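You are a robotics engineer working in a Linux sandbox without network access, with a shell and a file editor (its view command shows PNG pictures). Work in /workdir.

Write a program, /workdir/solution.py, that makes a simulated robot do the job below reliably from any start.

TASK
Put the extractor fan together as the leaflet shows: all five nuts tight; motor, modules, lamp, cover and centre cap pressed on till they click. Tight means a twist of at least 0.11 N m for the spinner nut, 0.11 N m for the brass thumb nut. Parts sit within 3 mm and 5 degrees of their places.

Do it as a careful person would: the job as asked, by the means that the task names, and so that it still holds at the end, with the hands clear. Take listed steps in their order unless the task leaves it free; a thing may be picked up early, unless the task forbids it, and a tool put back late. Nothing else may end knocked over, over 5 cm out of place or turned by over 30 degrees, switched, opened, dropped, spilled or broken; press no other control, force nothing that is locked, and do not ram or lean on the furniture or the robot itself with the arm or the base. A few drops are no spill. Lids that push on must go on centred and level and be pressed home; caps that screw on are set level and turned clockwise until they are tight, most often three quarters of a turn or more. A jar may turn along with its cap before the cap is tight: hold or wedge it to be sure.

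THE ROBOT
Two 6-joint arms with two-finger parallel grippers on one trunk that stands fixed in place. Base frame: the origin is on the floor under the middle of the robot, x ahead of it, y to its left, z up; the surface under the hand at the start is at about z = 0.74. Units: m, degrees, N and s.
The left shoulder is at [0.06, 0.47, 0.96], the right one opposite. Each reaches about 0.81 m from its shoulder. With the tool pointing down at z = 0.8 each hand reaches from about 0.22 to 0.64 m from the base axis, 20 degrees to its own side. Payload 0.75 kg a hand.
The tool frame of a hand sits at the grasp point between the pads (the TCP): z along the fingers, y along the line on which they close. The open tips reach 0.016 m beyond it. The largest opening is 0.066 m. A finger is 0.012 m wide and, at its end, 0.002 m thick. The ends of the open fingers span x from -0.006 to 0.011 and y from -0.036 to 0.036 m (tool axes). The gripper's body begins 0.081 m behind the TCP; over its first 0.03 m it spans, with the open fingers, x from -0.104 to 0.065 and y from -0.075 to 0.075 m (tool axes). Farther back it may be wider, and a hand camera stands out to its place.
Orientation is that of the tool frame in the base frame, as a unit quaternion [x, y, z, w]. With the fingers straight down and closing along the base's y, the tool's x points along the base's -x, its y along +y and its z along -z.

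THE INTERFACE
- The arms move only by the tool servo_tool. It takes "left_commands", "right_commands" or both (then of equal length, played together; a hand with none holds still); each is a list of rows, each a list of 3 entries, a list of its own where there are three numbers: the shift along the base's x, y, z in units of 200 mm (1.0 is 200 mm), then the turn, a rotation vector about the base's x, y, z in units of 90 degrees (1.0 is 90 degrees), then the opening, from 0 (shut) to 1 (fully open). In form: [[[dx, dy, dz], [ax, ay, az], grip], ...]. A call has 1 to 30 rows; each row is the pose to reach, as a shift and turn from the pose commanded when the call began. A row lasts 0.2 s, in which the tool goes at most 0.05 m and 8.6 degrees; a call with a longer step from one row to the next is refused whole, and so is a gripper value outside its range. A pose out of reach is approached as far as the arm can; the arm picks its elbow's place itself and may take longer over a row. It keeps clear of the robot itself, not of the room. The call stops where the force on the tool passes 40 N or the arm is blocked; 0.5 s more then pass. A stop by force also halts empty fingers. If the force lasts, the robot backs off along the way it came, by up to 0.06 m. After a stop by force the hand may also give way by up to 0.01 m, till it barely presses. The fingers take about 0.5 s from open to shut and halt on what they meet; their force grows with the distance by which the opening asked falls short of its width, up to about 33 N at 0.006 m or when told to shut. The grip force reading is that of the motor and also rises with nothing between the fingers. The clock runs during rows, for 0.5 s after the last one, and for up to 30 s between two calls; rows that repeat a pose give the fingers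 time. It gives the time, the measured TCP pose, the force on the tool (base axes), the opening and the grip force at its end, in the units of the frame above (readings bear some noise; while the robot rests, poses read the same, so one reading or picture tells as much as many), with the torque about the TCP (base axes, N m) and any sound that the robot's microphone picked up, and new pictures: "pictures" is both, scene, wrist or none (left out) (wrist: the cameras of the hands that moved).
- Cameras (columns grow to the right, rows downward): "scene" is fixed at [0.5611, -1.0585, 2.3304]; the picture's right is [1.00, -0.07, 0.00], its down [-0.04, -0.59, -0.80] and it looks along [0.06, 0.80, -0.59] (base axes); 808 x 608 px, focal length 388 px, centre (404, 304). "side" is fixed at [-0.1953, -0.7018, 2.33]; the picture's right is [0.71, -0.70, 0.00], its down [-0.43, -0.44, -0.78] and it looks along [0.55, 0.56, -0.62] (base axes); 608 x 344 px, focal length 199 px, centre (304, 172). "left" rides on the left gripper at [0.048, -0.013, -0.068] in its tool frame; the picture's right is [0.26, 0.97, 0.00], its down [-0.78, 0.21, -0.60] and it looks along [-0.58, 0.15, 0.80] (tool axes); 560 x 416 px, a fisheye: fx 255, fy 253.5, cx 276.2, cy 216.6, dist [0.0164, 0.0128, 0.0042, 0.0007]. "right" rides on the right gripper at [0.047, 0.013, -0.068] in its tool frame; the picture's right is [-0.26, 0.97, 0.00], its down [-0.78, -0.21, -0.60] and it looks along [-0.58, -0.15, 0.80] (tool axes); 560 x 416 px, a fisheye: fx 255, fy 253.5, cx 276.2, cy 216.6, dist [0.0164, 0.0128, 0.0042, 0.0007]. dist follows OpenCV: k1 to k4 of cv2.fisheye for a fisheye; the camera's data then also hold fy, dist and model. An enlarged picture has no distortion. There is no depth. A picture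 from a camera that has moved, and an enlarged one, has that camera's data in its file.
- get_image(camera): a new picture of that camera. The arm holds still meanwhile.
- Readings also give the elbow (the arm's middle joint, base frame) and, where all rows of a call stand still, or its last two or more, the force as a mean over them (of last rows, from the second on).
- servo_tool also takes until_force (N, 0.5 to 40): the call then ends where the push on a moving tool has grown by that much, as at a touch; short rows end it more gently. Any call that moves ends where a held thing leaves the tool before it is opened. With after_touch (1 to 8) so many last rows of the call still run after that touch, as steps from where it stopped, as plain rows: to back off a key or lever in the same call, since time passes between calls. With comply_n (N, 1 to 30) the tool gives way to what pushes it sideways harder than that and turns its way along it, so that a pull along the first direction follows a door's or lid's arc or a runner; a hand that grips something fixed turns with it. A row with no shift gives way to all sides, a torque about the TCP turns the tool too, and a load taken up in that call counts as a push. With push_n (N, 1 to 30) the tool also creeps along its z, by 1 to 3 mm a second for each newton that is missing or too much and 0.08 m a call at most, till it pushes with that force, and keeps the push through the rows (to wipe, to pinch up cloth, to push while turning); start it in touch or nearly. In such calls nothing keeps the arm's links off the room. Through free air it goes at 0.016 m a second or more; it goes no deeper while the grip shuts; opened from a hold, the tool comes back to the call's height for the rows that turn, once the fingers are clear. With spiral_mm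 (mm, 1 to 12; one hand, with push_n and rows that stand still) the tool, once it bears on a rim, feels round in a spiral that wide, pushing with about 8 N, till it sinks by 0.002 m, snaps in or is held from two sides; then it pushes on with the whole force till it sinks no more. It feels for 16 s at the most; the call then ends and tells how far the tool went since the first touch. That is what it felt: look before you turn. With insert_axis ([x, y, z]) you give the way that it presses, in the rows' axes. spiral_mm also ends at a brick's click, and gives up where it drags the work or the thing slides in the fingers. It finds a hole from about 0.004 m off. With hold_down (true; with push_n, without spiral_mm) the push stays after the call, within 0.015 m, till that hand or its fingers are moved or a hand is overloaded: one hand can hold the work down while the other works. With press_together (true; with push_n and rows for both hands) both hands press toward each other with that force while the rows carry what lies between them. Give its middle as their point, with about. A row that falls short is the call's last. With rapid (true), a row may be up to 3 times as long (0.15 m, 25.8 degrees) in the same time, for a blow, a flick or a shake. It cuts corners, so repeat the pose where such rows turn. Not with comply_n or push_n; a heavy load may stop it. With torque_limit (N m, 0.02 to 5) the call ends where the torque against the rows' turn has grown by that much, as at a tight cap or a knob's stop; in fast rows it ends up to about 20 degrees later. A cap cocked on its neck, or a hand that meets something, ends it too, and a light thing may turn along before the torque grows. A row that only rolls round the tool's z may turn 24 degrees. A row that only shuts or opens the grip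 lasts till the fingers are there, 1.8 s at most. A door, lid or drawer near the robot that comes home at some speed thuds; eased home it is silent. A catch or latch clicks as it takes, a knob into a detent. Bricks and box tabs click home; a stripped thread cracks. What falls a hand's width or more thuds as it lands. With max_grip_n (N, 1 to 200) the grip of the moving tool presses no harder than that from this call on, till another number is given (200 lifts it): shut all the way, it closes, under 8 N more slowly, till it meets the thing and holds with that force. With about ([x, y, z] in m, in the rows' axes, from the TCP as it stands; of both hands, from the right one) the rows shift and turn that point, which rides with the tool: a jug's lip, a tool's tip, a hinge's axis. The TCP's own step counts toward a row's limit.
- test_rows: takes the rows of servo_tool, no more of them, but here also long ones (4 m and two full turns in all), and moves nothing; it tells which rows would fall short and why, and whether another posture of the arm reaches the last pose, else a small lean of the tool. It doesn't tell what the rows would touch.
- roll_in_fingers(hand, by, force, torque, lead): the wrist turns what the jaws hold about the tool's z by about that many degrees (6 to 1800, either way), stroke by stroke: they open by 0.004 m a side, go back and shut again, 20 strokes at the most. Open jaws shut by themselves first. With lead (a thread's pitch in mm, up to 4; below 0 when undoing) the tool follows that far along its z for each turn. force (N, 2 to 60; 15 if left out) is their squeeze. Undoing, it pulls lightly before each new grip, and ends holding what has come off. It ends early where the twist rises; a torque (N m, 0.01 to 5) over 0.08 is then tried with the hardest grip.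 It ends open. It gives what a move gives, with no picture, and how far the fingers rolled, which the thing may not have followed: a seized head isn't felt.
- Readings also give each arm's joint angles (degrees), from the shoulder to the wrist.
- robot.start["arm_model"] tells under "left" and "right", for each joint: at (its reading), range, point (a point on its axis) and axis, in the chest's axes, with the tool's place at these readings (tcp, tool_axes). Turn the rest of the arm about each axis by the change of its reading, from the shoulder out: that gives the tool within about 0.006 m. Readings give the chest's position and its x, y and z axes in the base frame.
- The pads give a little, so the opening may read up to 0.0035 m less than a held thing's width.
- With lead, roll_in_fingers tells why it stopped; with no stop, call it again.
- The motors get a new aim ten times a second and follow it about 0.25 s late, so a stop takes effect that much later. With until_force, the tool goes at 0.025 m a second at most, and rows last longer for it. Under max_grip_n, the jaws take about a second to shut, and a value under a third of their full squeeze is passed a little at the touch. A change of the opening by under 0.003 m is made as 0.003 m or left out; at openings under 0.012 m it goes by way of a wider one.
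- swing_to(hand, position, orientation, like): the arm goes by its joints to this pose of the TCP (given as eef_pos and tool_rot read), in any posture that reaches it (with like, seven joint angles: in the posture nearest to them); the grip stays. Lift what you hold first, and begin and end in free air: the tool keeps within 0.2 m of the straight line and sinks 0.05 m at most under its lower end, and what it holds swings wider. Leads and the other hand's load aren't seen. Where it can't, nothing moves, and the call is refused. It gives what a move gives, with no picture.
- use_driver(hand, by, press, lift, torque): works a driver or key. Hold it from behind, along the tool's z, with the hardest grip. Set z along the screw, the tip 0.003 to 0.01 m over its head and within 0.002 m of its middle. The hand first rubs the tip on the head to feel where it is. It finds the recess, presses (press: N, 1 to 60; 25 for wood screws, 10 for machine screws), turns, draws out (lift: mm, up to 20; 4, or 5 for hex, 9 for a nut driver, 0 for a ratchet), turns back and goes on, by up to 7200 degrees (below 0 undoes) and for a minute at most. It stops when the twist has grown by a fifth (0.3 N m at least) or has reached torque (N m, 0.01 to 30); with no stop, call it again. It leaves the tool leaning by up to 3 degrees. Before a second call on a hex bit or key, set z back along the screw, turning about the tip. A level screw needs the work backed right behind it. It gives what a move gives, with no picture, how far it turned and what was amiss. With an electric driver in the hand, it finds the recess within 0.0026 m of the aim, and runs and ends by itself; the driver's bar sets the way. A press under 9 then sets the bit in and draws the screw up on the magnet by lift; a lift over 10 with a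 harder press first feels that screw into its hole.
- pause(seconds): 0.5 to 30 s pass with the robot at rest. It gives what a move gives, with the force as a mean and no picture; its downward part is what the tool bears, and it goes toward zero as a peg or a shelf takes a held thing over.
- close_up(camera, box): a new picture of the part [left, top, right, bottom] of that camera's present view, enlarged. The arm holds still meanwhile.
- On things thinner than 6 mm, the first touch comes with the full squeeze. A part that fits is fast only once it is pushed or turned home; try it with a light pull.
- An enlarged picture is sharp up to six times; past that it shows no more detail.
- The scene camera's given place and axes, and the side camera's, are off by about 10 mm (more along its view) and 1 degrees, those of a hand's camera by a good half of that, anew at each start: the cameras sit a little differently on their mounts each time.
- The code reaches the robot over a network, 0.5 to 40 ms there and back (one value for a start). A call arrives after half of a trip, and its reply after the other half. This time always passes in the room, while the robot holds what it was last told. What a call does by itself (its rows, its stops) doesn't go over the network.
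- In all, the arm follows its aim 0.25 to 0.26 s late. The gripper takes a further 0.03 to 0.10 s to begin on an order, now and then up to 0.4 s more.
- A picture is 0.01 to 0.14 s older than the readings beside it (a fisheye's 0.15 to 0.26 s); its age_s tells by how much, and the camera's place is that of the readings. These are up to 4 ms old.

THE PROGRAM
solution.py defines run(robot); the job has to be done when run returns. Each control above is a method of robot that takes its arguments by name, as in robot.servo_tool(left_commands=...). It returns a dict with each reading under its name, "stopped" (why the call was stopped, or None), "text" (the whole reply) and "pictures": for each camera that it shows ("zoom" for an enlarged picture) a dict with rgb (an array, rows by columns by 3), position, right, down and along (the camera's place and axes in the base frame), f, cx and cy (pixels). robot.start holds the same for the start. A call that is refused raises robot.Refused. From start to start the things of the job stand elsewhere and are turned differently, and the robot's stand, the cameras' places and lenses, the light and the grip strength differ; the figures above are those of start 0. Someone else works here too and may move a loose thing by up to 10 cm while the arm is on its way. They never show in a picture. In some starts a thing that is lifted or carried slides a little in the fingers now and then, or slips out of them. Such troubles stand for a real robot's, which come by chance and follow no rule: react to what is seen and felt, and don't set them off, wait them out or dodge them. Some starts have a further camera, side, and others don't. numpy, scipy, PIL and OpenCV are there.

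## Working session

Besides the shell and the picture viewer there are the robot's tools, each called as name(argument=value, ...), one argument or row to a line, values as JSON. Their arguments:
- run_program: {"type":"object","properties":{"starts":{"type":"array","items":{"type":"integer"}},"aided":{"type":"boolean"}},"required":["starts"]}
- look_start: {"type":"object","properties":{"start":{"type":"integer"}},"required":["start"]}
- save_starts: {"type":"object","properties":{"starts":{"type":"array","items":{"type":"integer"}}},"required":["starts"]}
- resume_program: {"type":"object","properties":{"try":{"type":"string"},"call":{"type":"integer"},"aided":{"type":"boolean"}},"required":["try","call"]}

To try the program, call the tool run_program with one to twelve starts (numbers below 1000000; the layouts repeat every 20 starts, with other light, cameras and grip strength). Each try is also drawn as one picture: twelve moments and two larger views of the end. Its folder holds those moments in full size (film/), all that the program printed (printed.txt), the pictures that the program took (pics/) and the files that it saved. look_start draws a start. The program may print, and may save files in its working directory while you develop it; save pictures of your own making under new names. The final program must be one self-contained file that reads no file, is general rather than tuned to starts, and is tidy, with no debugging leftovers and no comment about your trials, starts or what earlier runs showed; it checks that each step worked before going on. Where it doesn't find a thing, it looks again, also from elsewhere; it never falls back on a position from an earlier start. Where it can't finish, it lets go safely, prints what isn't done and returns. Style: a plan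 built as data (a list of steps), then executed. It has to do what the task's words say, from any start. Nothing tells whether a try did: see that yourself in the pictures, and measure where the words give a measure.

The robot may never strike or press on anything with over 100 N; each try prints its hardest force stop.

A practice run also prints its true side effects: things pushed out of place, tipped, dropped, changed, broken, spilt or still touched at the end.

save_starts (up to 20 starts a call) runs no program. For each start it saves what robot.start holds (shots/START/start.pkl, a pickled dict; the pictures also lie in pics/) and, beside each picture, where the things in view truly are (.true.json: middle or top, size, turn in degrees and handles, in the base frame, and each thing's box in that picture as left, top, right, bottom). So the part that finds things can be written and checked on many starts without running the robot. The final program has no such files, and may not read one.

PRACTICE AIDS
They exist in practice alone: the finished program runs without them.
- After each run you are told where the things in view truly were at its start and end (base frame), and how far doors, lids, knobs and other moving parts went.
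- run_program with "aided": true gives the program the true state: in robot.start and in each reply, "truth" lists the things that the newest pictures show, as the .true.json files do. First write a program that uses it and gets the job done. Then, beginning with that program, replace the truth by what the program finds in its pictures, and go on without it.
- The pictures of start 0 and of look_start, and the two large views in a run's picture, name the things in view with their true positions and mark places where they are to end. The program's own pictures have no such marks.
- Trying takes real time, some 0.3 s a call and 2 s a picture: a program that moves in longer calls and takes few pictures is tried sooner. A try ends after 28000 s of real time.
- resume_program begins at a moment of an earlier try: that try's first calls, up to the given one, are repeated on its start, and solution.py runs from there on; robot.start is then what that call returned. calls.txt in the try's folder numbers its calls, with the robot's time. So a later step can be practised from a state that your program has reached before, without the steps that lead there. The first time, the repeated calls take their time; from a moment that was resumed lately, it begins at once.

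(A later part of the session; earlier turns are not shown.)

```bash
cd /workdir; cat src/s2_parts.py; cat src/s4_arm.py
```

```text
# A paint is a list of boxes in (log red/green, log blue/green, log brightness), less those of the grey mats.
BLUE = (((-1.0, 0.05, -3), (-0.18, 0.5, 2)),)
GREEN = (((-1.2, -0.9, -3), (-0.15, -0.15, 2)),)
RED = (((0.7, -0.45, -3), (3.0, 0.3, 2)),)
ORANGE = (((0.24, -1.5, -3), (0.9, -0.42, 2)),)
BRASS = (((0.04, -1.5, -3), (0.42, -0.39, 2)),)
SHINING_BRASS = BRASS + (((-0.12, -0.4, 0.2), (0.16, 0.02, 2)),)
BLACK = (((-0.1, -0.2, -3), (0.22, 0.1, -0.28)),)
SHINING_BLACK = (((-0.1, -0.2, -3), (0.22, 0.1, -0.12)), ((0.025, -0.1, -0.12), (0.14, 0.05, 0.12)))
WHITE = (((-0.01, -0.13, 0.17), (0.13, 0.04, 2)),)
GREY = WHITE + (((0.025, -0.1, -0.8), (0.11, 0.04, 2)),)
STEEL = GREY + (((0.025, -0.35, -3), (0.3, 0.04, -0.05)), ((-0.14, -0.02, 0.3), (0, 0.08, 2)))

UPRIGHT, LYING, UPSIDE_DOWN = 0.0, np.pi / 2, np.pi


@dataclass(eq=False)
class Kind:
    """One sort of part. Its frame has z up and the origin under its middle when it is the right way up."""
    name: str
    shape: Shape
    symmetry: int       # how many headings look alike; 0 for a round part
    widths: tuple       # across x and across y, where the fingers may hold it
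    tips: float         # height of the fingertips on it
    waist: float        # height of the middle of the sides that the fingers may hold
    rests: tuple        # the leans at which it can come to rest
    coats: tuple        # paint, between which heights, and the share of it that has to show
    mark: tuple = None  # a ring that only one end has: radius, height, and how far off the radius may be

    def __post_init__(self):
        skin = self.shape.skin
        self.height = skin[:, 2].max()
        self.radius = length(skin[:, :2]).max()
        self.core = np.ptp(skin[:, :2], axis=0).min() / 2
        self.hull = skin[np.unique(np.round(skin / max(3, self.radius / 8)), axis=0, return_index=True)[1]]
        self.spins = turn("z", around(self.symmetry or 24))
        self.patches = [skin[(skin[:, 2] >= low) & (skin[:, 2] <= high)] for _, low, high, _ in self.coats]
        self.patches = [points[::len(points) // 300 + 1] for points in self.patches]

    def middle(self, pose):
        return (pose @ move(z=self.waist))[..., :3, 3]

    def flipped(self, pose):
        return pose @ move(z=2 * self.waist) @ turn("x", np.pi)


ANY_WAY = (UPRIGHT, LYING, UPSIDE_DOWN)
BRASS_COATS = ((BRASS, -1, 15, 0.1), (SHINING_BRASS, -1, 15, 0.75))
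MOTOR = Kind("motor", turned_shape([(20, 1.5), (20, 16), (20, 24), (20, 28.5), (18.5, 30), (6, 30), (6, 31), (3, 31),
                                    (3, 62), (2, 63)]),
             0, (40, 40), 15, 16, (UPRIGHT, LYING), ((STEEL + ORANGE, 1, 31, 0.7),))
IMPELLER = Kind("impeller", impeller_shape(), 5, (34, 34), 14.5, 12, (UPRIGHT,), ((BLUE, -1, 25, 0.7),))
SPINNER = Kind("spinner nut", spinner_shape(), 0, (24, 24), 3.5, 6, ANY_WAY,
               ((BLACK, -1, 19, 0.1), (SHINING_BLACK, -1, 19, 0.75)), (4, 0, 1.5))
LAMP = Kind("lamp", turned_shape([(7, 0.3), (7, 12), (7, 22), (5, 24)]),
            0, (14, 14), 11, 12, (UPRIGHT, LYING), ((RED, 13, 25, 0.7),))
SENSOR = Kind("humidity sensor", module_shape(21.8), 4, (22, 22), 13, 14, ANY_WAY, ((ORANGE, -1, 26, 0.75),), (5, 29.6, 0.9))
TIMER = Kind("timer", module_shape(33.8), 2, (22, 34), 13, 14, ANY_WAY, ((GREEN, -1, 26, 0.75),), (5, 29.6, 0.9))
COVER = Kind("terminal cover", cover_shape(), 2, (42, None), 20, 18, (UPRIGHT,), ((GREY, -1, 36, 0.7),))
GRILLE = Kind("grille", grille_shape(), 4, (42, 42), 9, 12, (UPRIGHT,), ((WHITE, 2, 24, 0.35),))
NUT = Kind("thumb nut", turned_shape([(9.45, 0), (10, 0.55), (10, 11.45), (9.45, 12)], 2.95, [(2.95, 12), (4, 0)]),
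           0, (20, 20), 4, 6, ANY_WAY, BRASS_COATS, (4, 0, 0.45))
CAP = Kind("centre cap", turned_shape([(15.7, 0), (15.7, 5.4), (21, 5.6), (21, 12), (19, 14)]),
           0, (42, 42), 7, 9, ANY_WAY, BRASS_COATS)


# -------------------------------------------------------------------------------------- arms

UPPER_ARM, ELBOW_SET, FOREARM, HAND = 300.0, 60.0, 300.0, 199.8
JOINT_LOW = np.array([-120, -80, 30, -150, 16, -168]) * DEG
JOINT_HIGH = np.array([120, 66, 160, 150, 121, 168]) * DEG
WIDEST = 66.0


def forward(joints):
    """Pose of the tool in the shoulder's frame."""
    waist, shoulder, elbow, forearm, wrist, roll = np.moveaxis(joints, -1, 0)
    return (turn("z", waist) @ turn("y", shoulder) @ move(ELBOW_SET, 0, UPPER_ARM) @ turn("y", elbow)
            @ move(z=FOREARM) @ turn("z", forearm) @ turn("y", wrist) @ turn("z", roll) @ move(z=HAND))


def backward(pose):
    """Joint angles for a tool pose in the shoulder's frame; out of reach gives a straight elbow."""
    x, y, z = np.moveaxis(pose[..., :3, 3] - HAND * pose[..., :3, 2], -1, 0)
    upper, skew = np.hypot(UPPER_ARM, ELBOW_SET), np.arctan2(ELBOW_SET, UPPER_ARM)
    bend = np.arccos(np.clip((x * x + y * y + z * z - upper ** 2 - FOREARM ** 2) / (2 * upper * FOREARM), -1, 1))
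    slant = np.arctan2(np.hypot(x, y), z) - np.arctan2(FOREARM * np.sin(bend), upper + FOREARM * np.cos(bend))
    waist = np.arctan2(y, x)
    hand = turn("y", -slant - bend) @ turn("z", -waist) @ pose
    return np.stack([waist, slant - skew, bend + skew, np.arctan2(hand[..., 1, 2], hand[..., 0, 2]),
                     lean(hand), np.arctan2(hand[..., 2, 1], -hand[..., 2, 0])], -1)


def strain(joints):
    """How awkward a posture is: 0 well inside the joints' ranges, infinite outside them."""
    room = np.minimum(joints - JOINT_LOW, JOINT_HIGH - joints) / DEG
    return np.where(room.min(-1) < 0, np.inf, np.square(np.clip(1 - room / 20, 0, 1)).sum(-1))


class Arm:
    """One arm with its gripper and camera; all poses are true ones, as far as they are calibrated."""

    SAG = np.array([0, -1.2, -0.45, 0, 0, 0]) * DEG
    PLAY = np.array([0.1, 0.85, 0.45, 0.08, 0.08, 0.08]) * DEG
    SOFTNESS = np.array([6, 1, 1.15, 3, 6, 0])

    def __init__(self, link, name):
        self.link, self.name = link, name
        self.side = 1 if name == "left" else -1
        start = link.readings
        self.shoulder = move(*1000 * np.add(start["arm_model"][name]["point"][1], start["chest position"]))
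        picture = start["pictures"][name]
        self.lens = np.array([picture["f"], picture["cx"], picture["cy"]])
        self.frame = np.array(picture["rgb"].shape[1::-1])
        camera = move(*1000 * np.array(picture["position"]))
        axes = np.array([picture["right"], picture["down"], picture["along"]]).T
        camera[:3, :3] = Rotation.from_matrix(axes).as_matrix()
        self.given_mount = inverse(self.read_pose()) @ camera
        self.errors = np.zeros(18)      # joint offsets, error of the shoulder's pose, error of the camera's mount
        self.sag = self.SAG.copy()      # command minus angle of each joint, in the middle of its play
        self.trend = np.zeros(6)        # the way that each joint moved last
        self.aim = self.joints() + self.sag
        self.neutral = np.zeros(3)      # the mats' colour in this camera
        self.grip = WIDEST
        self.load = None                # the part in the fingers and its pose in the tool frame

    def reading(self, name):
        return self.link.readings[f"{self.name}_{name}"]

    def read_pose(self):
        pose = move(*1000 * np.array(self.reading("eef_pos")))
        pose[:3, :3] = Rotation.from_quat(self.reading("tool_rot")).as_matrix()
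        return pose

    def joints(self):
        return backward(inverse(self.shoulder) @ self.read_pose())

    def width(self):
        return 1000 * self.reading("grip_width")

    def push(self):
        """The upward force on the tool, with the joints' friction in it."""
        return self.reading("wrist_force")[2]

    def touch_force(self):
        """The reading that will tell of a touch from below, judged while the hand is still free."""
        return np.clip(self.push(), 3.5, 8.0) + 6.0

    def tool(self, joints=None, errors=None):
        joints = self.joints() if joints is None else joints
        errors = self.errors if errors is None else errors
        return self.shoulder @ from_vector(errors[6:12]) @ forward(joints + errors[:6])

    def mount(self, errors=None):
        return self.given_mount @ from_vector((self.errors if errors is None else errors)[12:])

    def solve(self, poses):
        return backward(inverse(self.shoulder @ from_vector(self.errors[6:12])) @ poses) - self.errors[:6]

    def straight(self, start, end, step):
        """Joint angles along a straight line of the tool, without its start."""
        twist = to_vector(inverse(start) @ end)
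        shares = np.linspace(0, 1, int(max(length(twist[:3]) / step, length(twist[3:]) / (4 * DEG))) + 2)[1:]
        return self.solve(start @ from_vector(shares[:, None] * twist))

    def follow(self, path, rest=2):
        """Drives through joint angles, leading each joint by its sag and its play."""
        aims = []
        for joints, change in zip(path, np.diff(np.r_[[self.joints()], path], axis=0)):
            self.trend = np.where(np.abs(change) > 0.03 * DEG, np.sign(change), self.trend)
            aims.append(joints + self.sag + self.trend * self.PLAY)
        self._send(aims, rest)
        self.sag = np.clip(self.aim - self.joints() - self.trend * self.PLAY, self.SAG - 1.2 * DEG, self.SAG + 1.2 * DEG)

    def nudge(self, wanted, tip):
        """A small shift and turn of a point of the hand, which reverses neither shoulder nor elbow for their wide play."""
        joints = self.joints()
        here, moved = self.tool(joints) @ tip, self.tool(joints + 1e-5 * np.eye(6)) @ tip
        slope = np.c_[moved[:, :3, 3] - here[:3, 3], to_vector(moved @ inverse(here))[:, 3:]].T / 1e-5
        weight = 1 / np.array([0.1, 0.1, 0.3, 1.5 * DEG, 1.5 * DEG, 0.5 * DEG])
        change = lsq_linear(np.r_[slope * weight[:, None], np.eye(6) / (2 * DEG)], np.r_[wanted * weight, np.zeros(6)],
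                            ([-1, 0, 0, -1, -1, -1], 1), method="bvls").x
        trend = np.where(np.abs(change) > 0.03 * DEG, np.sign(change), self.trend)
        play, self.trend = (trend - self.trend) * self.PLAY * [1, 0.5, 0.5, 1, 1, 1], trend
        self._send([self.aim + change + play], 1)

    def _yielding(self):
        """How the joints give way when the hand is pushed up by 1 mm; as a lead it pushes with no sideways part."""
        joints = self.joints()
        levers = (self.tool(joints + 1e-5 * np.eye(6)) - self.tool(joints))[:, 2, 3] / 1e-5
        return self.SOFTNESS * levers / (self.SOFTNESS @ np.square(levers))

    def bear_down(self, depth):
        """Pushes harder on what the hand rests on, by lowering its command."""
        self._send([self.aim - depth * self._yielding()], 1)

    def relax(self, push=0.0):
        """Commands the angles that the joints have, with no lead for their play, so that only a push is left."""
        self.trend = np.zeros(6)
        self._send([self.joints() + self.sag - push * self._yielding()], 1)

    def roll(self, angle, step=None, torque=None):
        """Turns the last joint to an angle, or until a torque is met."""
        rolls = spread(self.aim[5], angle, step)[1:] if step else [angle]
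        self._send([np.r_[self.aim[:5], roll] for roll in rolls], 0, **({"torque_limit": torque} if torque else {}))

    def feel_round(self, force, radius):
        """Pushes down and feels round in a spiral for the way in."""
        row = [[0, 0, 0], [0, 0, 0], self.grip / WIDEST]
        self.link.call("servo_tool", **{f"{self.name}_commands": [row] * 3}, push_n=force, spiral_mm=radius,
                       insert_axis=[0, 0, -1])
        self.reset_aim()

    def reset_aim(self):
        """Commands the pose that holds the arm where it is, so that the commanded pose is known again."""
        self.aim, self.trend = self.joints() + self.sag, np.zeros(6)
        pose = self.shoulder @ forward(self.aim)
        self.link.call("swing_to", hand=self.name, position=(pose[:3, 3] / 1000).tolist(),
                       orientation=Rotation.from_matrix(pose[:3, :3]).as_quat().tolist(), like=self.reading("joint angles"))

    def _send(self, aims, rest, **options):
        steps = []
        for start, end in zip([self.aim] + aims, aims):
            ends = forward(np.array([start, end]))
            twist = to_vector(inverse(ends[0]) @ ends[1])
            only_roll = np.allclose(start[:5], end[:5], rtol=0, atol=1e-9)
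            count = int(abs(end[5] - start[5]) / (22 * DEG) if only_roll
                        else max(length(twist[:3]) / 44, length(twist[3:]) / (7.6 * DEG))) + 1
            steps += list(np.linspace(start, end, count + 1)[1:])
        steps += steps[-1:] * rest
        for batch in np.array_split(steps, int(np.ceil(len(steps) / 30))):
            origin, poses = forward(self.aim), forward(batch)
            shifts = (poses[:, :3, 3] - origin[:3, 3]) / 200
            turns = to_vector(poses @ inverse(origin))[:, 3:] / (90 * DEG)
            rows = [[a.tolist(), b.tolist(), self.grip / WIDEST] for a, b in zip(shifts, turns)]
            reply = self.link.call("servo_tool", **{f"{self.name}_commands": rows}, **options)
            self.aim = batch[-1]
            if reply["stopped"] or "out of reach" in reply["text"]:
                self.reset_aim()
                raise Trouble(f"the {self.name} hand stopped: {reply['stopped'] or 'out of reach'}")

    def set_grip(self, width, rest=2):
        self.grip = float(np.clip(width, 0, WIDEST))
        self._send([self.aim], rest)

    def look(self, point, radius):
        """A view that takes in a ball around a point."""
        tool = self.tool()
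        camera = tool @ self.mount()
        x, y, z = (inverse(camera) @ np.r_[point, 1])[:3]
        focal, centre = self.lens[0], self.lens[1:]
        middle = centre + unit([x, y]) * focal * np.arctan2(np.hypot(x, y), z)
        half = np.clip(focal * np.arctan2(radius, length([x, y, z])), 36, 170)
        middle = np.clip(middle, half, self.frame - half)
        reply = self.link.call("close_up", camera=self.name, box=np.r_[middle - half, middle + half].tolist())
        return View(reply["pictures"]["zoom"], camera, [(fingers_shape(round(self.width())), tool)], self.neutral)


class Link:
    """The calls to the robot, with its latest readings."""

    def __init__(self, robot):
        self.robot = robot
        self.readings = dict(robot.start)
        self.clicked = False

    def call(self, name, **arguments):
        try:
            reply = getattr(self.robot, name)(**arguments)
        except self.robot.Refused as refusal:
            raise Trouble(f"{name} was refused: {refusal}") from refusal
        self.readings.update({key: value for key, value in reply.items() if key != "pictures"})
        self.clicked |= any(sound in str(reply.get("heard")) for sound in ("snap", "click"))
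        return reply
```

```bash
cd /workdir; awk '/== 13/,/== 15/' runs/057_start108/log.txt | cut -c1-220; echo ------; awk '/== 7/,/== 8/' runs/057_start115/log.txt | cut -c1-220
```

```text
 369  566 == 13 press the cover on (real 813 s, cpu 69)
 369  566   hold right pitch 0 lean 9 w 42.0  0.0s
 371  571   loose terminal cover 0.78 (other way 0.00) [ 405.7 -360.8  746.9] L9 h118 moved [ 0.1 -0.7 -1.2]
 371  571   hold right pitch 0 lean 9 w 42.0  0.0s
 375  576    settle True [ 0.2  0.1 -0.8] F 7.1 n 3
 376  577   grab miss [ 0.3  0.1 -0.5] w 41.4
 378  581   housing 0.53 [ 0.4  0.6 -0. ] [ 0.  -0.  -0.1]
 378  581   held 0.72 [ 0.7  0.4 36.6] L0.5 slid [-0.1  0.2  0. ] [-0.4  0.3 -0.1] w 41.4
 382  586    settle True [-0.5  0.2 -0.1] F 7.1 n 3
 389  592    descend [-2.5  0.3 -4.6] F 13.8/10.5 n 7
 389  592    descend [-2.5  0.3 -4.6] F 13.8/10.5 n 0
 390  597    > servo_tool  stopped in row 3 (right hand): the force on the tool passed its limit at 40 N (the readings are from after the stop); the commanded pose is now the measured one
 390  597    spiral ['the right tool went since the first touch: [0.0002, 0.0009, -0.0001]', 'stopped in row 3 (right hand): the force on the tool passed its limit at 40 N (the readings are from after the stop); the comm
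 393  599    descend [-2.6 -0.3 -4.6] F 11.0/10.5 n 2
 394  603    > servo_tool  stopped in row 3 (right hand): the force on the tool passed its limit at 40 N (the readings are from after the stop); the commanded pose is now the measured one
 394  603    spiral ['the right tool went since the first touch: [0.0006, 0.0013, -0.0002]', 'stopped in row 3 (right hand): the force on the tool passed its limit at 40 N (the readings are from after the stop); the comm
 403  612    descend [-2.6 -0.3 -4.3] F 15.3/10.5 n 8
 403  612   inserted [ 1.4 -2.2  4.3] L0 h-0
 412  620    > servo_tool  stopped in row 2 (right hand): the force on the tool passed its limit at 40 N (the readings are from after the stop); the commanded pose is now the measured one
 413  620 ## terminal cover: the right hand stopped: stopped in row 2 (right hand): the force on the tool passed its limit at 40 N (the readings are from after the stop); the commanded pose is now the measured one; tryin
 416  624   housing 0.49 [-0.4 -0.  -0. ] [ 0.   0.  -0.1]
 416  624   held 0.76 [ 3.   0.2 35.7] L5.2 slid [ 0.8 -0.  -0.9] [ 0.3  4.9 -0. ] w 41.4
 422  631    settle True [ 0.5 -0.   1.9] F 0.9 n 5
 429  637    descend [ 0.1 -1.4 -1.4] F 10.2/9.9 n 7
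 429  637   inserted [1.2 0.6 1.4] L0 h0
 434  642    > servo_tool snap 
 434  642   press True F 17.1 moved [-0.5 -0.2 -0.8]
 437  645 ## done: press the cover on
 437  645 == 14 put the grille on (real 914 s, cpu 70)
 437  645   hold left pitch 0 lean 6 w 42.0  0.0s
 440  654   loose grille 0.74 (other way 0.00) [485.3 554.  748.6] L6 h29 moved [ 0.5 -0.6  0.6]
 440  654   hold left pitch 0 lean 6 w 42.0  0.0s
 444  659    settle True [-0.8  0.5 -0.5] F 3.6 n 3
 445  660   grab miss [-0.5  0.7  0.2] w 41.0
 446  662    > servo_tool  stopped in row 5 (left hand): the held thing left the tool; the commanded pose is now the measured one
 447  663 ## grille: the left hand stopped: stopped in row 5 (left hand): the held thing left the tool; the commanded pose is now the measured one; trying again
 451  669   scores grill 0.77
 451  669   part grille [476.7 552.4 748.2] L6 h28
 451  669   hold left pitch 0 lean 6 w 42.0  0.0s
 453  672   loose grille 0.75 (other way 0.00) [476.5 552.8 748.5] L6 h28 moved [-0.2  0.3  0.3]
 453  672   hold left pitch 0 lean 6 w 42.0  0.0s
 456  676    settle True [ 0.5  0.4 -1.2] F 5.5 n 2
 457  677   grab miss [ 0.4 -0.3 -0.5] w 41.0
 459  682   twirl 0.61 > 0.62 by -0.0
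 459  682   housing 0.59 [0.5 0.5 0. ] [ 0. -0. -0.]
 459  682   held 0.62 [ 0.4  0.1 25.6] L0.4 slid [-0.3  0.1  0.1] [ 0.  -0.4 -0.2] w 41.0
 465  688    settle True [ 0.  -0.6 -1.1] F 4.5 n 5
 474  696    descend [-0.1  0.4  0.8] F 11.2/9.5 n 9
 474  696   inserted [ 0.2 -0.3  0.2] L0 h0
 477  699   housing 0.59 [ 0.2 -0.4  0.1] [-0.   0.  -0.1]
 477  699   twirl 0.71 > 0.71 by -0.0
 477  699   seated 0.71 [ 0.7 -0.4  0.6] L0 h0
 477  699 ## done: put the grille on
 477  699 == 15 tighten thumb nut 1 (real 981 s, cpu 75)
------
  89  179 == 7 press the motor in (real 288 s, cpu 35)
  89  179   hold left pitch 0 lean 0 w 40.0  0.3s
  92  188   loose motor 0.48 (other way 0.16) [337.9 130.9 748.7] L0 h0 moved [ 0.4  0.8 -0.4]
  92  188   hold left pitch 0 lean 0 w 40.0  0.1s
  96  193    settle False [ 0.6 -1.3  0.5] F 3.6 n 3
  97  195   grab miss [ 0.4 -0.8  0.5] w 39.3
  99  199   housing 0.64 [-0.   0.4 -0.1] [ 0.   0.  -0.1]
  99  199   held 0.58 [ 0.  -0.1 30.7] L0.3 slid [-0.3 -0.1  0.2] [ 0.2 -0.2  0. ] w 39.0
 105  205    settle True [-0.2  0.1 -0.2] F -1.0 n 5
 117  216    descend [-0.3  0.8  0.4] F 11.5/9.5 n 12
 117  216   inserted [ 0.3 -0.8  1.3] L0 h-0
 120  219    > servo_tool snap 
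 120  219   press True F 13.3 moved [ 0.1  0.5 -1.4]
 121  220    > servo_tool  stopped in row 1 (left hand): the force on the tool passed its limit at 40 N (the readings are from after the stop); the commanded pose is now the measured one
 122  221 ## motor: the left hand stopped: stopped in row 1 (left hand): the force on the tool passed its limit at 40 N (the readings are from after the stop); the commanded pose is now the measured one; trying again
 124  223 ## done: press the motor in
 124  223 == 8 put the impeller on (real 337 s, cpu 37)
```

View /workdir/runs/057_start108/film.png

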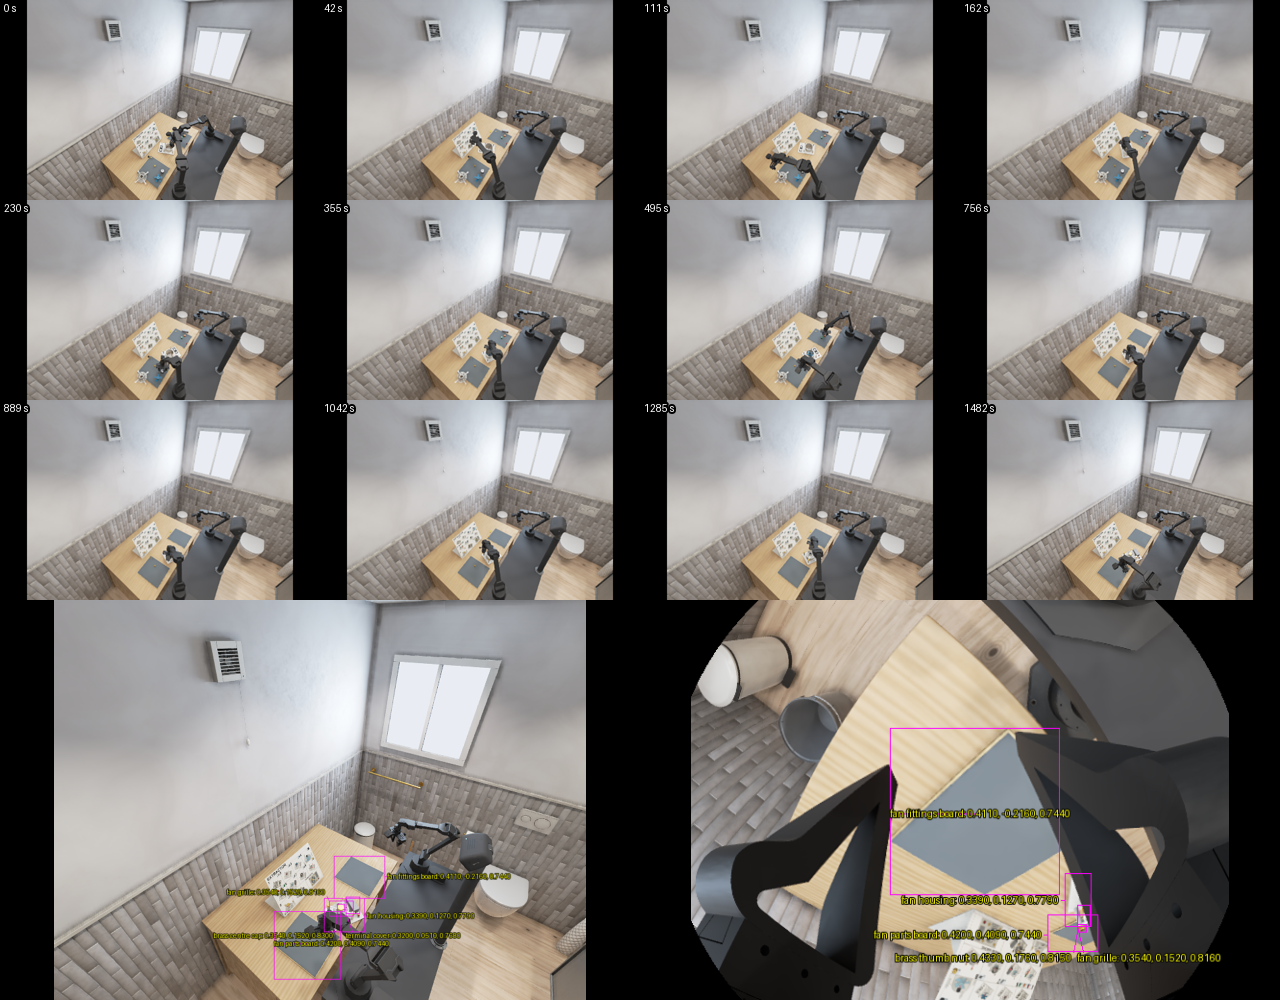

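```bash
cd /workdir; cat src/s1_geometry.py src/s2_models.py
```

```text
"""Puts the extractor fan together.

The hand cameras are calibrated on the fingers and on the housing. Every thing is found by
matching an edge model of it, is measured again in the fingers and against its place before it
goes in, and is checked there afterwards. Lengths are in mm, angles in radians, and a pose is a
4 x 4 matrix in the base frame unless said otherwise.
"""
from copy import copy
from dataclasses import dataclass
from functools import lru_cache
from itertools import permutations

import cv2
import numpy as np
from scipy.optimize import lsq_linear
from scipy.spatial.transform import Rotation

DEG = np.pi / 180
TABLE = 740.0
BOARD_THICKNESS = 9.0
DECK_FRONT, DECK_TOP = 178.0, 830.0


class Trouble(Exception):
    """An action did not work out; it may be tried again."""


class Stuck(Trouble):
    """There is no way to go on while the housing stands where it does."""


# ---------------------------------------------------------------------------------- geometry

def move(x=0.0, y=0.0, z=0.0):
    """Translation; arrays give a stack of poses."""
    offset = np.stack(np.broadcast_arrays(x, y, z), -1)
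    pose = np.tile(np.eye(4), offset.shape[:-1] + (1, 1))
    pose[..., :3, 3] = offset
    return pose


def turn(axis, angle):
    """Rotation about "x", "y" or "z"; an array gives a stack of poses."""
    i, j = {"x": (1, 2), "y": (2, 0), "z": (0, 1)}[axis]
    pose = np.tile(np.eye(4), np.shape(angle) + (1, 1))
    pose[..., i, i] = pose[..., j, j] = np.cos(angle)
    pose[..., j, i] = np.sin(angle)
    pose[..., i, j] = -np.sin(angle)
    return pose


def from_vector(vector):
    """Pose from a shift and a rotation vector."""
    vector = np.asarray(vector, float)
    pose = move(*np.moveaxis(vector[..., :3], -1, 0))
    pose[..., :3, :3] = Rotation.from_rotvec(vector[..., 3:]).as_matrix()
    return pose


def to_vector(pose):
    return np.concatenate([pose[..., :3, 3], Rotation.from_matrix(pose[..., :3, :3]).as_rotvec()], -1)


inverse = np.linalg.inv


def apply(pose, points):
    return points @ np.swapaxes(pose[..., :3, :3], -1, -2) + pose[..., None, :3, 3]


def unit(vector):
    vector = np.asarray(vector, float)
    return vector / np.maximum(np.linalg.norm(vector, axis=-1, keepdims=True), 1e-12)


def length(vector):
    return np.linalg.norm(vector, axis=-1)


def lean(pose):
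    """Angle between a pose's z axis and the vertical."""
    return np.arccos(np.clip(pose[..., 2, 2], -1, 1))


def heading(pose):
    return np.arctan2(pose[..., 1, 0] - pose[..., 0, 1], pose[..., 0, 0] + pose[..., 1, 1])


def levelled(pose):
    return move(*pose[:3, 3]) @ turn("z", heading(pose))


def on_table(pose):
    return move(pose[0, 3], pose[1, 3], TABLE) @ turn("z", heading(pose))


def likeness(pose, others):
    """1 for the same pose, falling to 0 over some centimetres or tens of degrees."""
    return np.exp(-np.square(length(to_vector(inverse(pose) @ others) / ([40] * 3 + [0.6] * 3))))


def wrapped(angle, period=2 * np.pi):
    return (angle + period / 2) % period - period / 2


def around(count, period=2 * np.pi):
    return np.arange(count) * period / count


def compass(count):
    """Level unit vectors all around."""
    return np.c_[np.cos(around(count)), np.sin(around(count)), np.zeros(count)]


def spread(low, high, step):
    """Evenly spaced values from low to high, both included, no farther apart than step."""
    return np.linspace(low, high, int(np.ceil(abs(high - low) / step)) + 1)


def lattice(*axes):
    return np.stack(np.meshgrid(*axes, indexing="ij"), -1).reshape(-1, len(axes))


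def products(first, second):
    """Every pose of one stack times every pose of another."""
    return (first.reshape(-1, 1, 4, 4) @ second.reshape(1, -1, 4, 4)).reshape(-1, 4, 4)


DOWN = turn("y", np.pi)


# ------------------------------------------------------------------------------------ shapes

class Shape:
    """The edges that a thing shows, the solids that hide edges, and points all over its skin."""

    FACES = ((0, 1, 3), (4, 5, 7), (0, 1, 5), (2, 3, 7), (0, 2, 6), (1, 3, 7))
    EDGES = [(i, i | bit) for bit in (1, 2, 4) for i in range(8) if not i & bit]

    def __init__(self, spacing):
        self.spacing = spacing
        self.edges = np.zeros((0, 6))       # point, direction
        self.flanks = np.zeros((0, 5))      # axis x and y, radius, height, slope
        self.planes = np.zeros((0, 6, 4))   # the six faces of each block
        self.tubes = np.zeros((0, 6))       # axis x and y, inner and outer radius, bottom, top
        self.skin = np.zeros((0, 3))

    def _stations(self, span, least):
        count = max(least, int(span / self.spacing))
        return (np.arange(count) + 0.5) / count

    def line(self, start, end):
        start, end = np.array(start, float), np.array(end, float)
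        points = start + self._stations(length(end - start), 2)[:, None] * (end - start)
        self.edges = np.r_[self.edges, np.c_[points, np.tile(unit(end - start), (len(points), 1))]]

    def polygon(self, corners):
        for start, end in zip(corners, np.roll(corners, 1, 0)):
            self.line(start, end)

    def rectangle(self, x, y, width, depth, z):
        self.polygon(np.array([[-1, -1, 0], [1, -1, 0], [1, 1, 0], [-1, 1, 0]]) * [width / 2, depth / 2, 0] + [x, y, z])

    def circle(self, radius, z, x=0.0, y=0.0):
        angle = 2 * np.pi * self._stations(2 * np.pi * radius, 12)
        cos, sin, zero = np.cos(angle), np.sin(angle), 0 * angle
        self.edges = np.r_[self.edges, np.c_[x + radius * cos, y + radius * sin, z + zero, -sin, cos, zero]]

    def flank(self, low, high, x=0.0, y=0.0):
        """The side of a cylinder or cone between two (radius, height) pairs."""
        span = np.subtract(high, low, dtype=float)
        profile = low + self._stations(1.5 * length(span), 2)[:, None] * span
        one = np.ones(len(profile))
        self.flanks = np.r_[self.flanks, np.c_[x * one, y * one, profile, span[0] / span[1] * one]]

    def tube(self, inner, outer, bottom, top, x=0.0, y=0.0):
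        """A solid ring, or a solid cylinder if inner is 0."""
        self.tubes = np.r_[self.tubes, [[x, y, inner, outer, bottom, top]]]
        profile = np.r_[lattice(spread(inner, outer, 1.8), [bottom, top]), lattice([outer], spread(bottom, top, 1.8))]
        angle = around(int(3.5 * outer) + 4)
        radius, z = profile[:, :1], profile[:, 1:] + 0 * angle
        points = np.stack([x + radius * np.cos(angle), y + radius * np.sin(angle), z], -1)
        self.skin = np.r_[self.skin, points.reshape(-1, 3)]

    def block(self, corners, edged=False):
        """A convex solid with eight corners in the order that lattice gives them."""
        corners = np.asarray(corners, float)
        a, b, c = (corners[list(index)] for index in zip(*self.FACES))
        normal = unit(np.cross(b - a, c - a))
        normal *= np.sign(((a - corners.mean(0)) * normal).sum(1))[:, None]
        self.planes = np.r_[self.planes, [np.c_[normal, -(normal * a).sum(1)]]]
        cube = corners.reshape(2, 2, 2, 3)
        steps = [spread(0, 1, self.spacing / max(length(np.diff(cube, axis=k)).max(), 1e-3)) for k in range(3)]
        shares = np.concatenate([lattice(*[[0, 1] if k == face else steps[k] for k in range(3)]) for face in range(3)])
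        weights = np.prod(np.abs(1 - lattice([0, 1], [0, 1], [0, 1]) - shares[:, None]), axis=2)
        self.skin = np.r_[self.skin, weights @ corners]
        for i, j in self.EDGES if edged else ():
            self.line(corners[i], corners[j])

    def box(self, x, y, z, edged=False):
        self.block(lattice(x, y, z), edged)

    def lathe(self, profile, bore=0.0, x=0.0, y=0.0):
        """A turned body whose outer corners are the (radius, height) pairs, from the bottom up."""
        for radius, z in profile:
            self.circle(radius, z, x, y)
        for low, high in zip(profile, profile[1:]):
            if high[1] > low[1]:
                self.tube(bore, min(low[0], high[0]), low[1] - 0.3, high[1] + 0.3, x, y)
            if high[1] - low[1] > 2.1:
                self.flank(low, high, x, y)

    def add(self, other, pose, edged):
        """Takes in another shape that stands upright at a pose; unless edged, it only hides things."""
        def shifted(rows, heights):
            rows = rows.copy()
            rows[:, :2] = rows[:, :2] @ pose[:2, :2].T + pose[:2, 3]
            rows[:, heights] += pose[2, 3]
            return rows

        self.planes = np.r_[self.planes, other.planes @ inverse(pose)]
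        self.tubes = np.r_[self.tubes, shifted(other.tubes, [4, 5])]
        self.skin = np.r_[self.skin, apply(pose, other.skin)]
        if edged:
            self.edges = np.r_[self.edges, np.c_[apply(pose, other.edges[:, :3]), other.edges[:, 3:] @ pose[:3, :3].T]]
            self.flanks = np.r_[self.flanks, shifted(other.flanks, [3])]

    def outline(self, eye):
        """Points and directions of all edges, with the flanks as they show from eye."""
        x, y, radius, z, slope = self.flanks.T
        cosine = (radius + slope * (eye[2] - z)) / np.maximum(np.hypot(eye[0] - x, eye[1] - y), 1e-6)
        found = [self.edges]
        for side in (-1, 1):
            angle = np.arctan2(eye[1] - y, eye[0] - x) + side * np.arccos(np.clip(cosine, -1, 1))
            cos, sin = np.cos(angle), np.sin(angle)
            rows = np.c_[x + radius * cos, y + radius * sin, z, unit(np.c_[slope * cos, slope * sin, 1 + 0 * z])]
            found.append(rows[np.abs(cosine) < 1])
        return np.concatenate(found)

    def hides(self, points, eye, slack=0.35):
        """Which points cannot be seen from eye; the solids count as thinner by slack."""
        ray = eye - points + 1e-7
        hidden = np.zeros(len(points), bool)
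        if len(self.planes):
            normals, offsets = self.planes[..., :3].reshape(-1, 3).T, self.planes[..., 3].ravel()
            rate = (ray @ normals).reshape(len(points), len(self.planes), 6)
            crossing = -(points @ normals + offsets + slack).reshape(rate.shape) / rate
            enter = np.where(rate < 0, crossing, 0).max(2)
            hidden |= (np.maximum(enter, 0) < np.minimum(np.where(rate > 0, crossing, 1).min(2), 1)).any(1)
        if len(self.tubes):
            x, y, inner, outer, bottom, top = self.tubes.T
            dx, dy, dz = ray.T[..., None]
            px, py, pz = points[:, :1] - x, points[:, 1:2] - y, points[:, 2:]
            square = dx * dx + dy * dy
            nearest = -(px * dx + py * dy) / square
            miss = nearest ** 2 - (px * px + py * py) / square
            outside = np.sqrt(np.maximum(miss + (outer - slack) ** 2 / square, 0))
            inside = np.sqrt(np.maximum(miss + (inner + slack) ** 2 * (inner > 0) / square, 0))
            low, high = (bottom + slack - pz) / dz, (top - slack - pz) / dz
            enter = np.maximum(np.maximum(np.minimum(low, high), nearest - outside), 0)
            leave = np.minimum(np.minimum(np.maximum(low, high), nearest + outside), 1)
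            hidden |= ((enter < leave) & ((enter < nearest - inside) | (leave > nearest + inside))).any(1)
        return hidden


DUCT_X = -30.0
SOCKET_X = 76.0
PLATE = np.array([108.0, 80.0])     # half its length and width
PLATE_TOP = 10.0
DUCT_TOP = 64.0
STUDS = [(DUCT_X + x, y) for x in (-58.0, 58.0) for y in (-58.0, 58.0)]


def housing_shape():
    shape = Shape(2.5)
    shape.box(*np.c_[-PLATE, PLATE], (0, PLATE_TOP), edged=True)
    shape.lathe([(53.4, PLATE_TOP), (53.4, DUCT_TOP)], 49.9, DUCT_X)
    shape.circle(49.9, DUCT_TOP, DUCT_X)
    for x, y, inner, outer, top in ((DUCT_X, 0, 20.3, 23.8, 19.7), (SOCKET_X, -58, 7.3, 10.6, 17.3)):
        shape.tube(inner, outer, PLATE_TOP, top, x, y)
        shape.flank((outer, PLATE_TOP), (outer, top), x, y)
        for radius, z in ((inner, top), (outer, top), (inner, PLATE_TOP)):
            shape.circle(radius, z, x, y)
    shape.circle(10.6, PLATE_TOP, SOCKET_X, -58)
    for x, y in STUDS:
        shape.lathe([(6.95, PLATE_TOP), (6.95, DUCT_TOP), (2.5, DUCT_TOP), (2.5, 77.5)], 0, x, y)
    top = 17.7
    for z in (PLATE_TOP, top):
        for y, width, depth in ((20, 34.6, 91.8), (42, 23.4, 35.3), (-8, 23.4, 23.4)):
            shape.rectangle(SOCKET_X, y, width, depth, z)
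    for y in ((-25.9, -19.7), (3.7, 24.35), (59.65, 65.9)):
        shape.box((SOCKET_X - 17.3, SOCKET_X + 17.3), y, (PLATE_TOP - 1, top))
    for x in ((-17.3, -11.7), (11.7, 17.3)):
        shape.box(np.add(x, SOCKET_X), (-25.9, 65.9), (PLATE_TOP - 1, top))
    return shape


def turned_shape(profile, bore=0.0, rims=()):
    shape = Shape(1.2)
    shape.lathe(profile, bore)
    for radius, z in rims:
        shape.circle(radius, z)
    return shape


def spinner_shape():
    shape = turned_shape([(12, 0.3), (12, 10.8)], rims=[(4, 0)])
    dome = [(12, 10.8), (11.3, 12.9), (10, 14.8), (8.3, 16.2), (6.3, 17.2), (3, 17.9)]
    for low, high in zip(dome, dome[1:]):
        shape.tube(0, high[0], low[1] - 0.3, high[1])
        shape.flank(low, high)
    return shape


def module_shape(depth):
    shape = Shape(1.5)
    shape.box((-10.9, 10.9), (-depth / 2, depth / 2), (0.1, 27.8), edged=True)
    shape.tube(0, 5, 27, 29.6)
    shape.circle(5, 29.6)
    return shape


def cover_shape():
    shape = Shape(2.0)
    shape.box((-21, 21), (-49.5, 49.5), (0, 35.7), edged=True)
    return shape


def impeller_shape():
    shape = turned_shape([(17, 0), (17, 24)], 3.35, [(3.35, 24), (3.35, 0)])
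    for angle in around(5):
        blade = turn("z", angle) @ move(z=9.2) @ turn("x", 23.5 * DEG)
        for side in (-1, 1):
            shape.line(*apply(blade, np.array([[17, 7.4 * side, 0], [38, 13.3 * side, 0]])))
        shape.line(*apply(blade, np.array([[44.1, -8, 0], [44.1, 8, 0]])))
        corners = np.r_[lattice([15], [-6.5, 6.5], [-2, 0]), lattice([44], [-13, 13], [-2, 0])]
        shape.block(apply(blade, corners))
    return shape


def grille_shape():
    shape = Shape(2.0)
    shape.lathe([(21.05, 3.5), (21.05, 22.8)], 15.9)
    shape.tube(15.9, 56.6, 0, 3)
    for radius, z in ((15.9, 22.3), (32, 3.5), (42.65, 3.5), (53, 3.5), (56.65, 3.5)):
        shape.circle(radius, z)
    for angle in around(4) + np.pi / 4:
        x, y, _ = apply(turn("z", angle), np.array([[82.0, 0, 0]]))[0]
        shape.tube(3.1, 9, 0, 4, x, y)
        for radius, z in ((9, 4), (3.1, 4), (9, 0)):
            shape.circle(radius, z, x, y)
        shape.block(apply(turn("z", angle), lattice([55, 75], [-5, 5], [0, 4])))
        for side in (-5, 5):
            shape.line(*apply(turn("z", angle), np.array([[58, side, 4], [73, side, 4]])))
    return shape


def board_shape():
    shape = Shape(4.0)
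    shape.box((-135, 135), (-150, 150), (0, BOARD_THICKNESS), edged=True)
    shape.rectangle(0, 0, 264, 294, BOARD_THICKNESS)
    return shape


def leaflet_shape():
    shape = Shape(5.0)
    shape.block(np.r_[lattice([-96, 96], [-210, 210], [0]), lattice([57, 60], [-210, 210], [265])])
    shape.polygon(np.array([[-96, -210, 0], [-96, 210, 0], [57, 210, 265], [57, -210, 265]]))
    return shape


def room_shape(foot, top):
    """Room that is left for things that have not been seen yet."""
    shape = Shape(8.0)
    shape.block(np.r_[lattice(*foot), lattice(*top)])
    return shape


FINGERTIP = 16.0


def finger_wedge(opening, side):
    tip = lattice([FINGERTIP], [-1.4, 8.0], [0, 1.65])
    root = lattice([-25], [-15.8, 16.7], [4.1, 18.7])
    return (np.r_[tip, root][:, [1, 2, 0]] + [0, opening / 2, 0]) * [1, side, 1]


@lru_cache(maxsize=None)
def fingers_shape(opening):
    """Both fingers in the tool frame."""
    shape = Shape(2.0)
    for side in (-1, 1):
        wedge = finger_wedge(opening, side)
        shape.block(wedge)
        for i, j in Shape.EDGES:
            if i < 4:
                shape.line(wedge[i], wedge[j])
        rows = [wedge[4:]] + [lattice([-width, width], side * (opening / 2 + np.array([4, 36])), [z])
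                              for width, z in ((20, -42), (22, -81))]
        for near, far in zip(rows, rows[1:]):
            shape.block(np.r_[near, far])
    return shape


HOUSING = housing_shape()
BOARD = board_shape()
LEAFLET = leaflet_shape()
ROOM_FOR_PARTS = room_shape(([230, 640], [-650, 650], [0]), ([230, 640], [-650, 650], [80]))
ROOM_FOR_LEAFLET = room_shape(([560, 820], [-400, 450], [0]), ([690, 820], [-400, 450], [270]))
```

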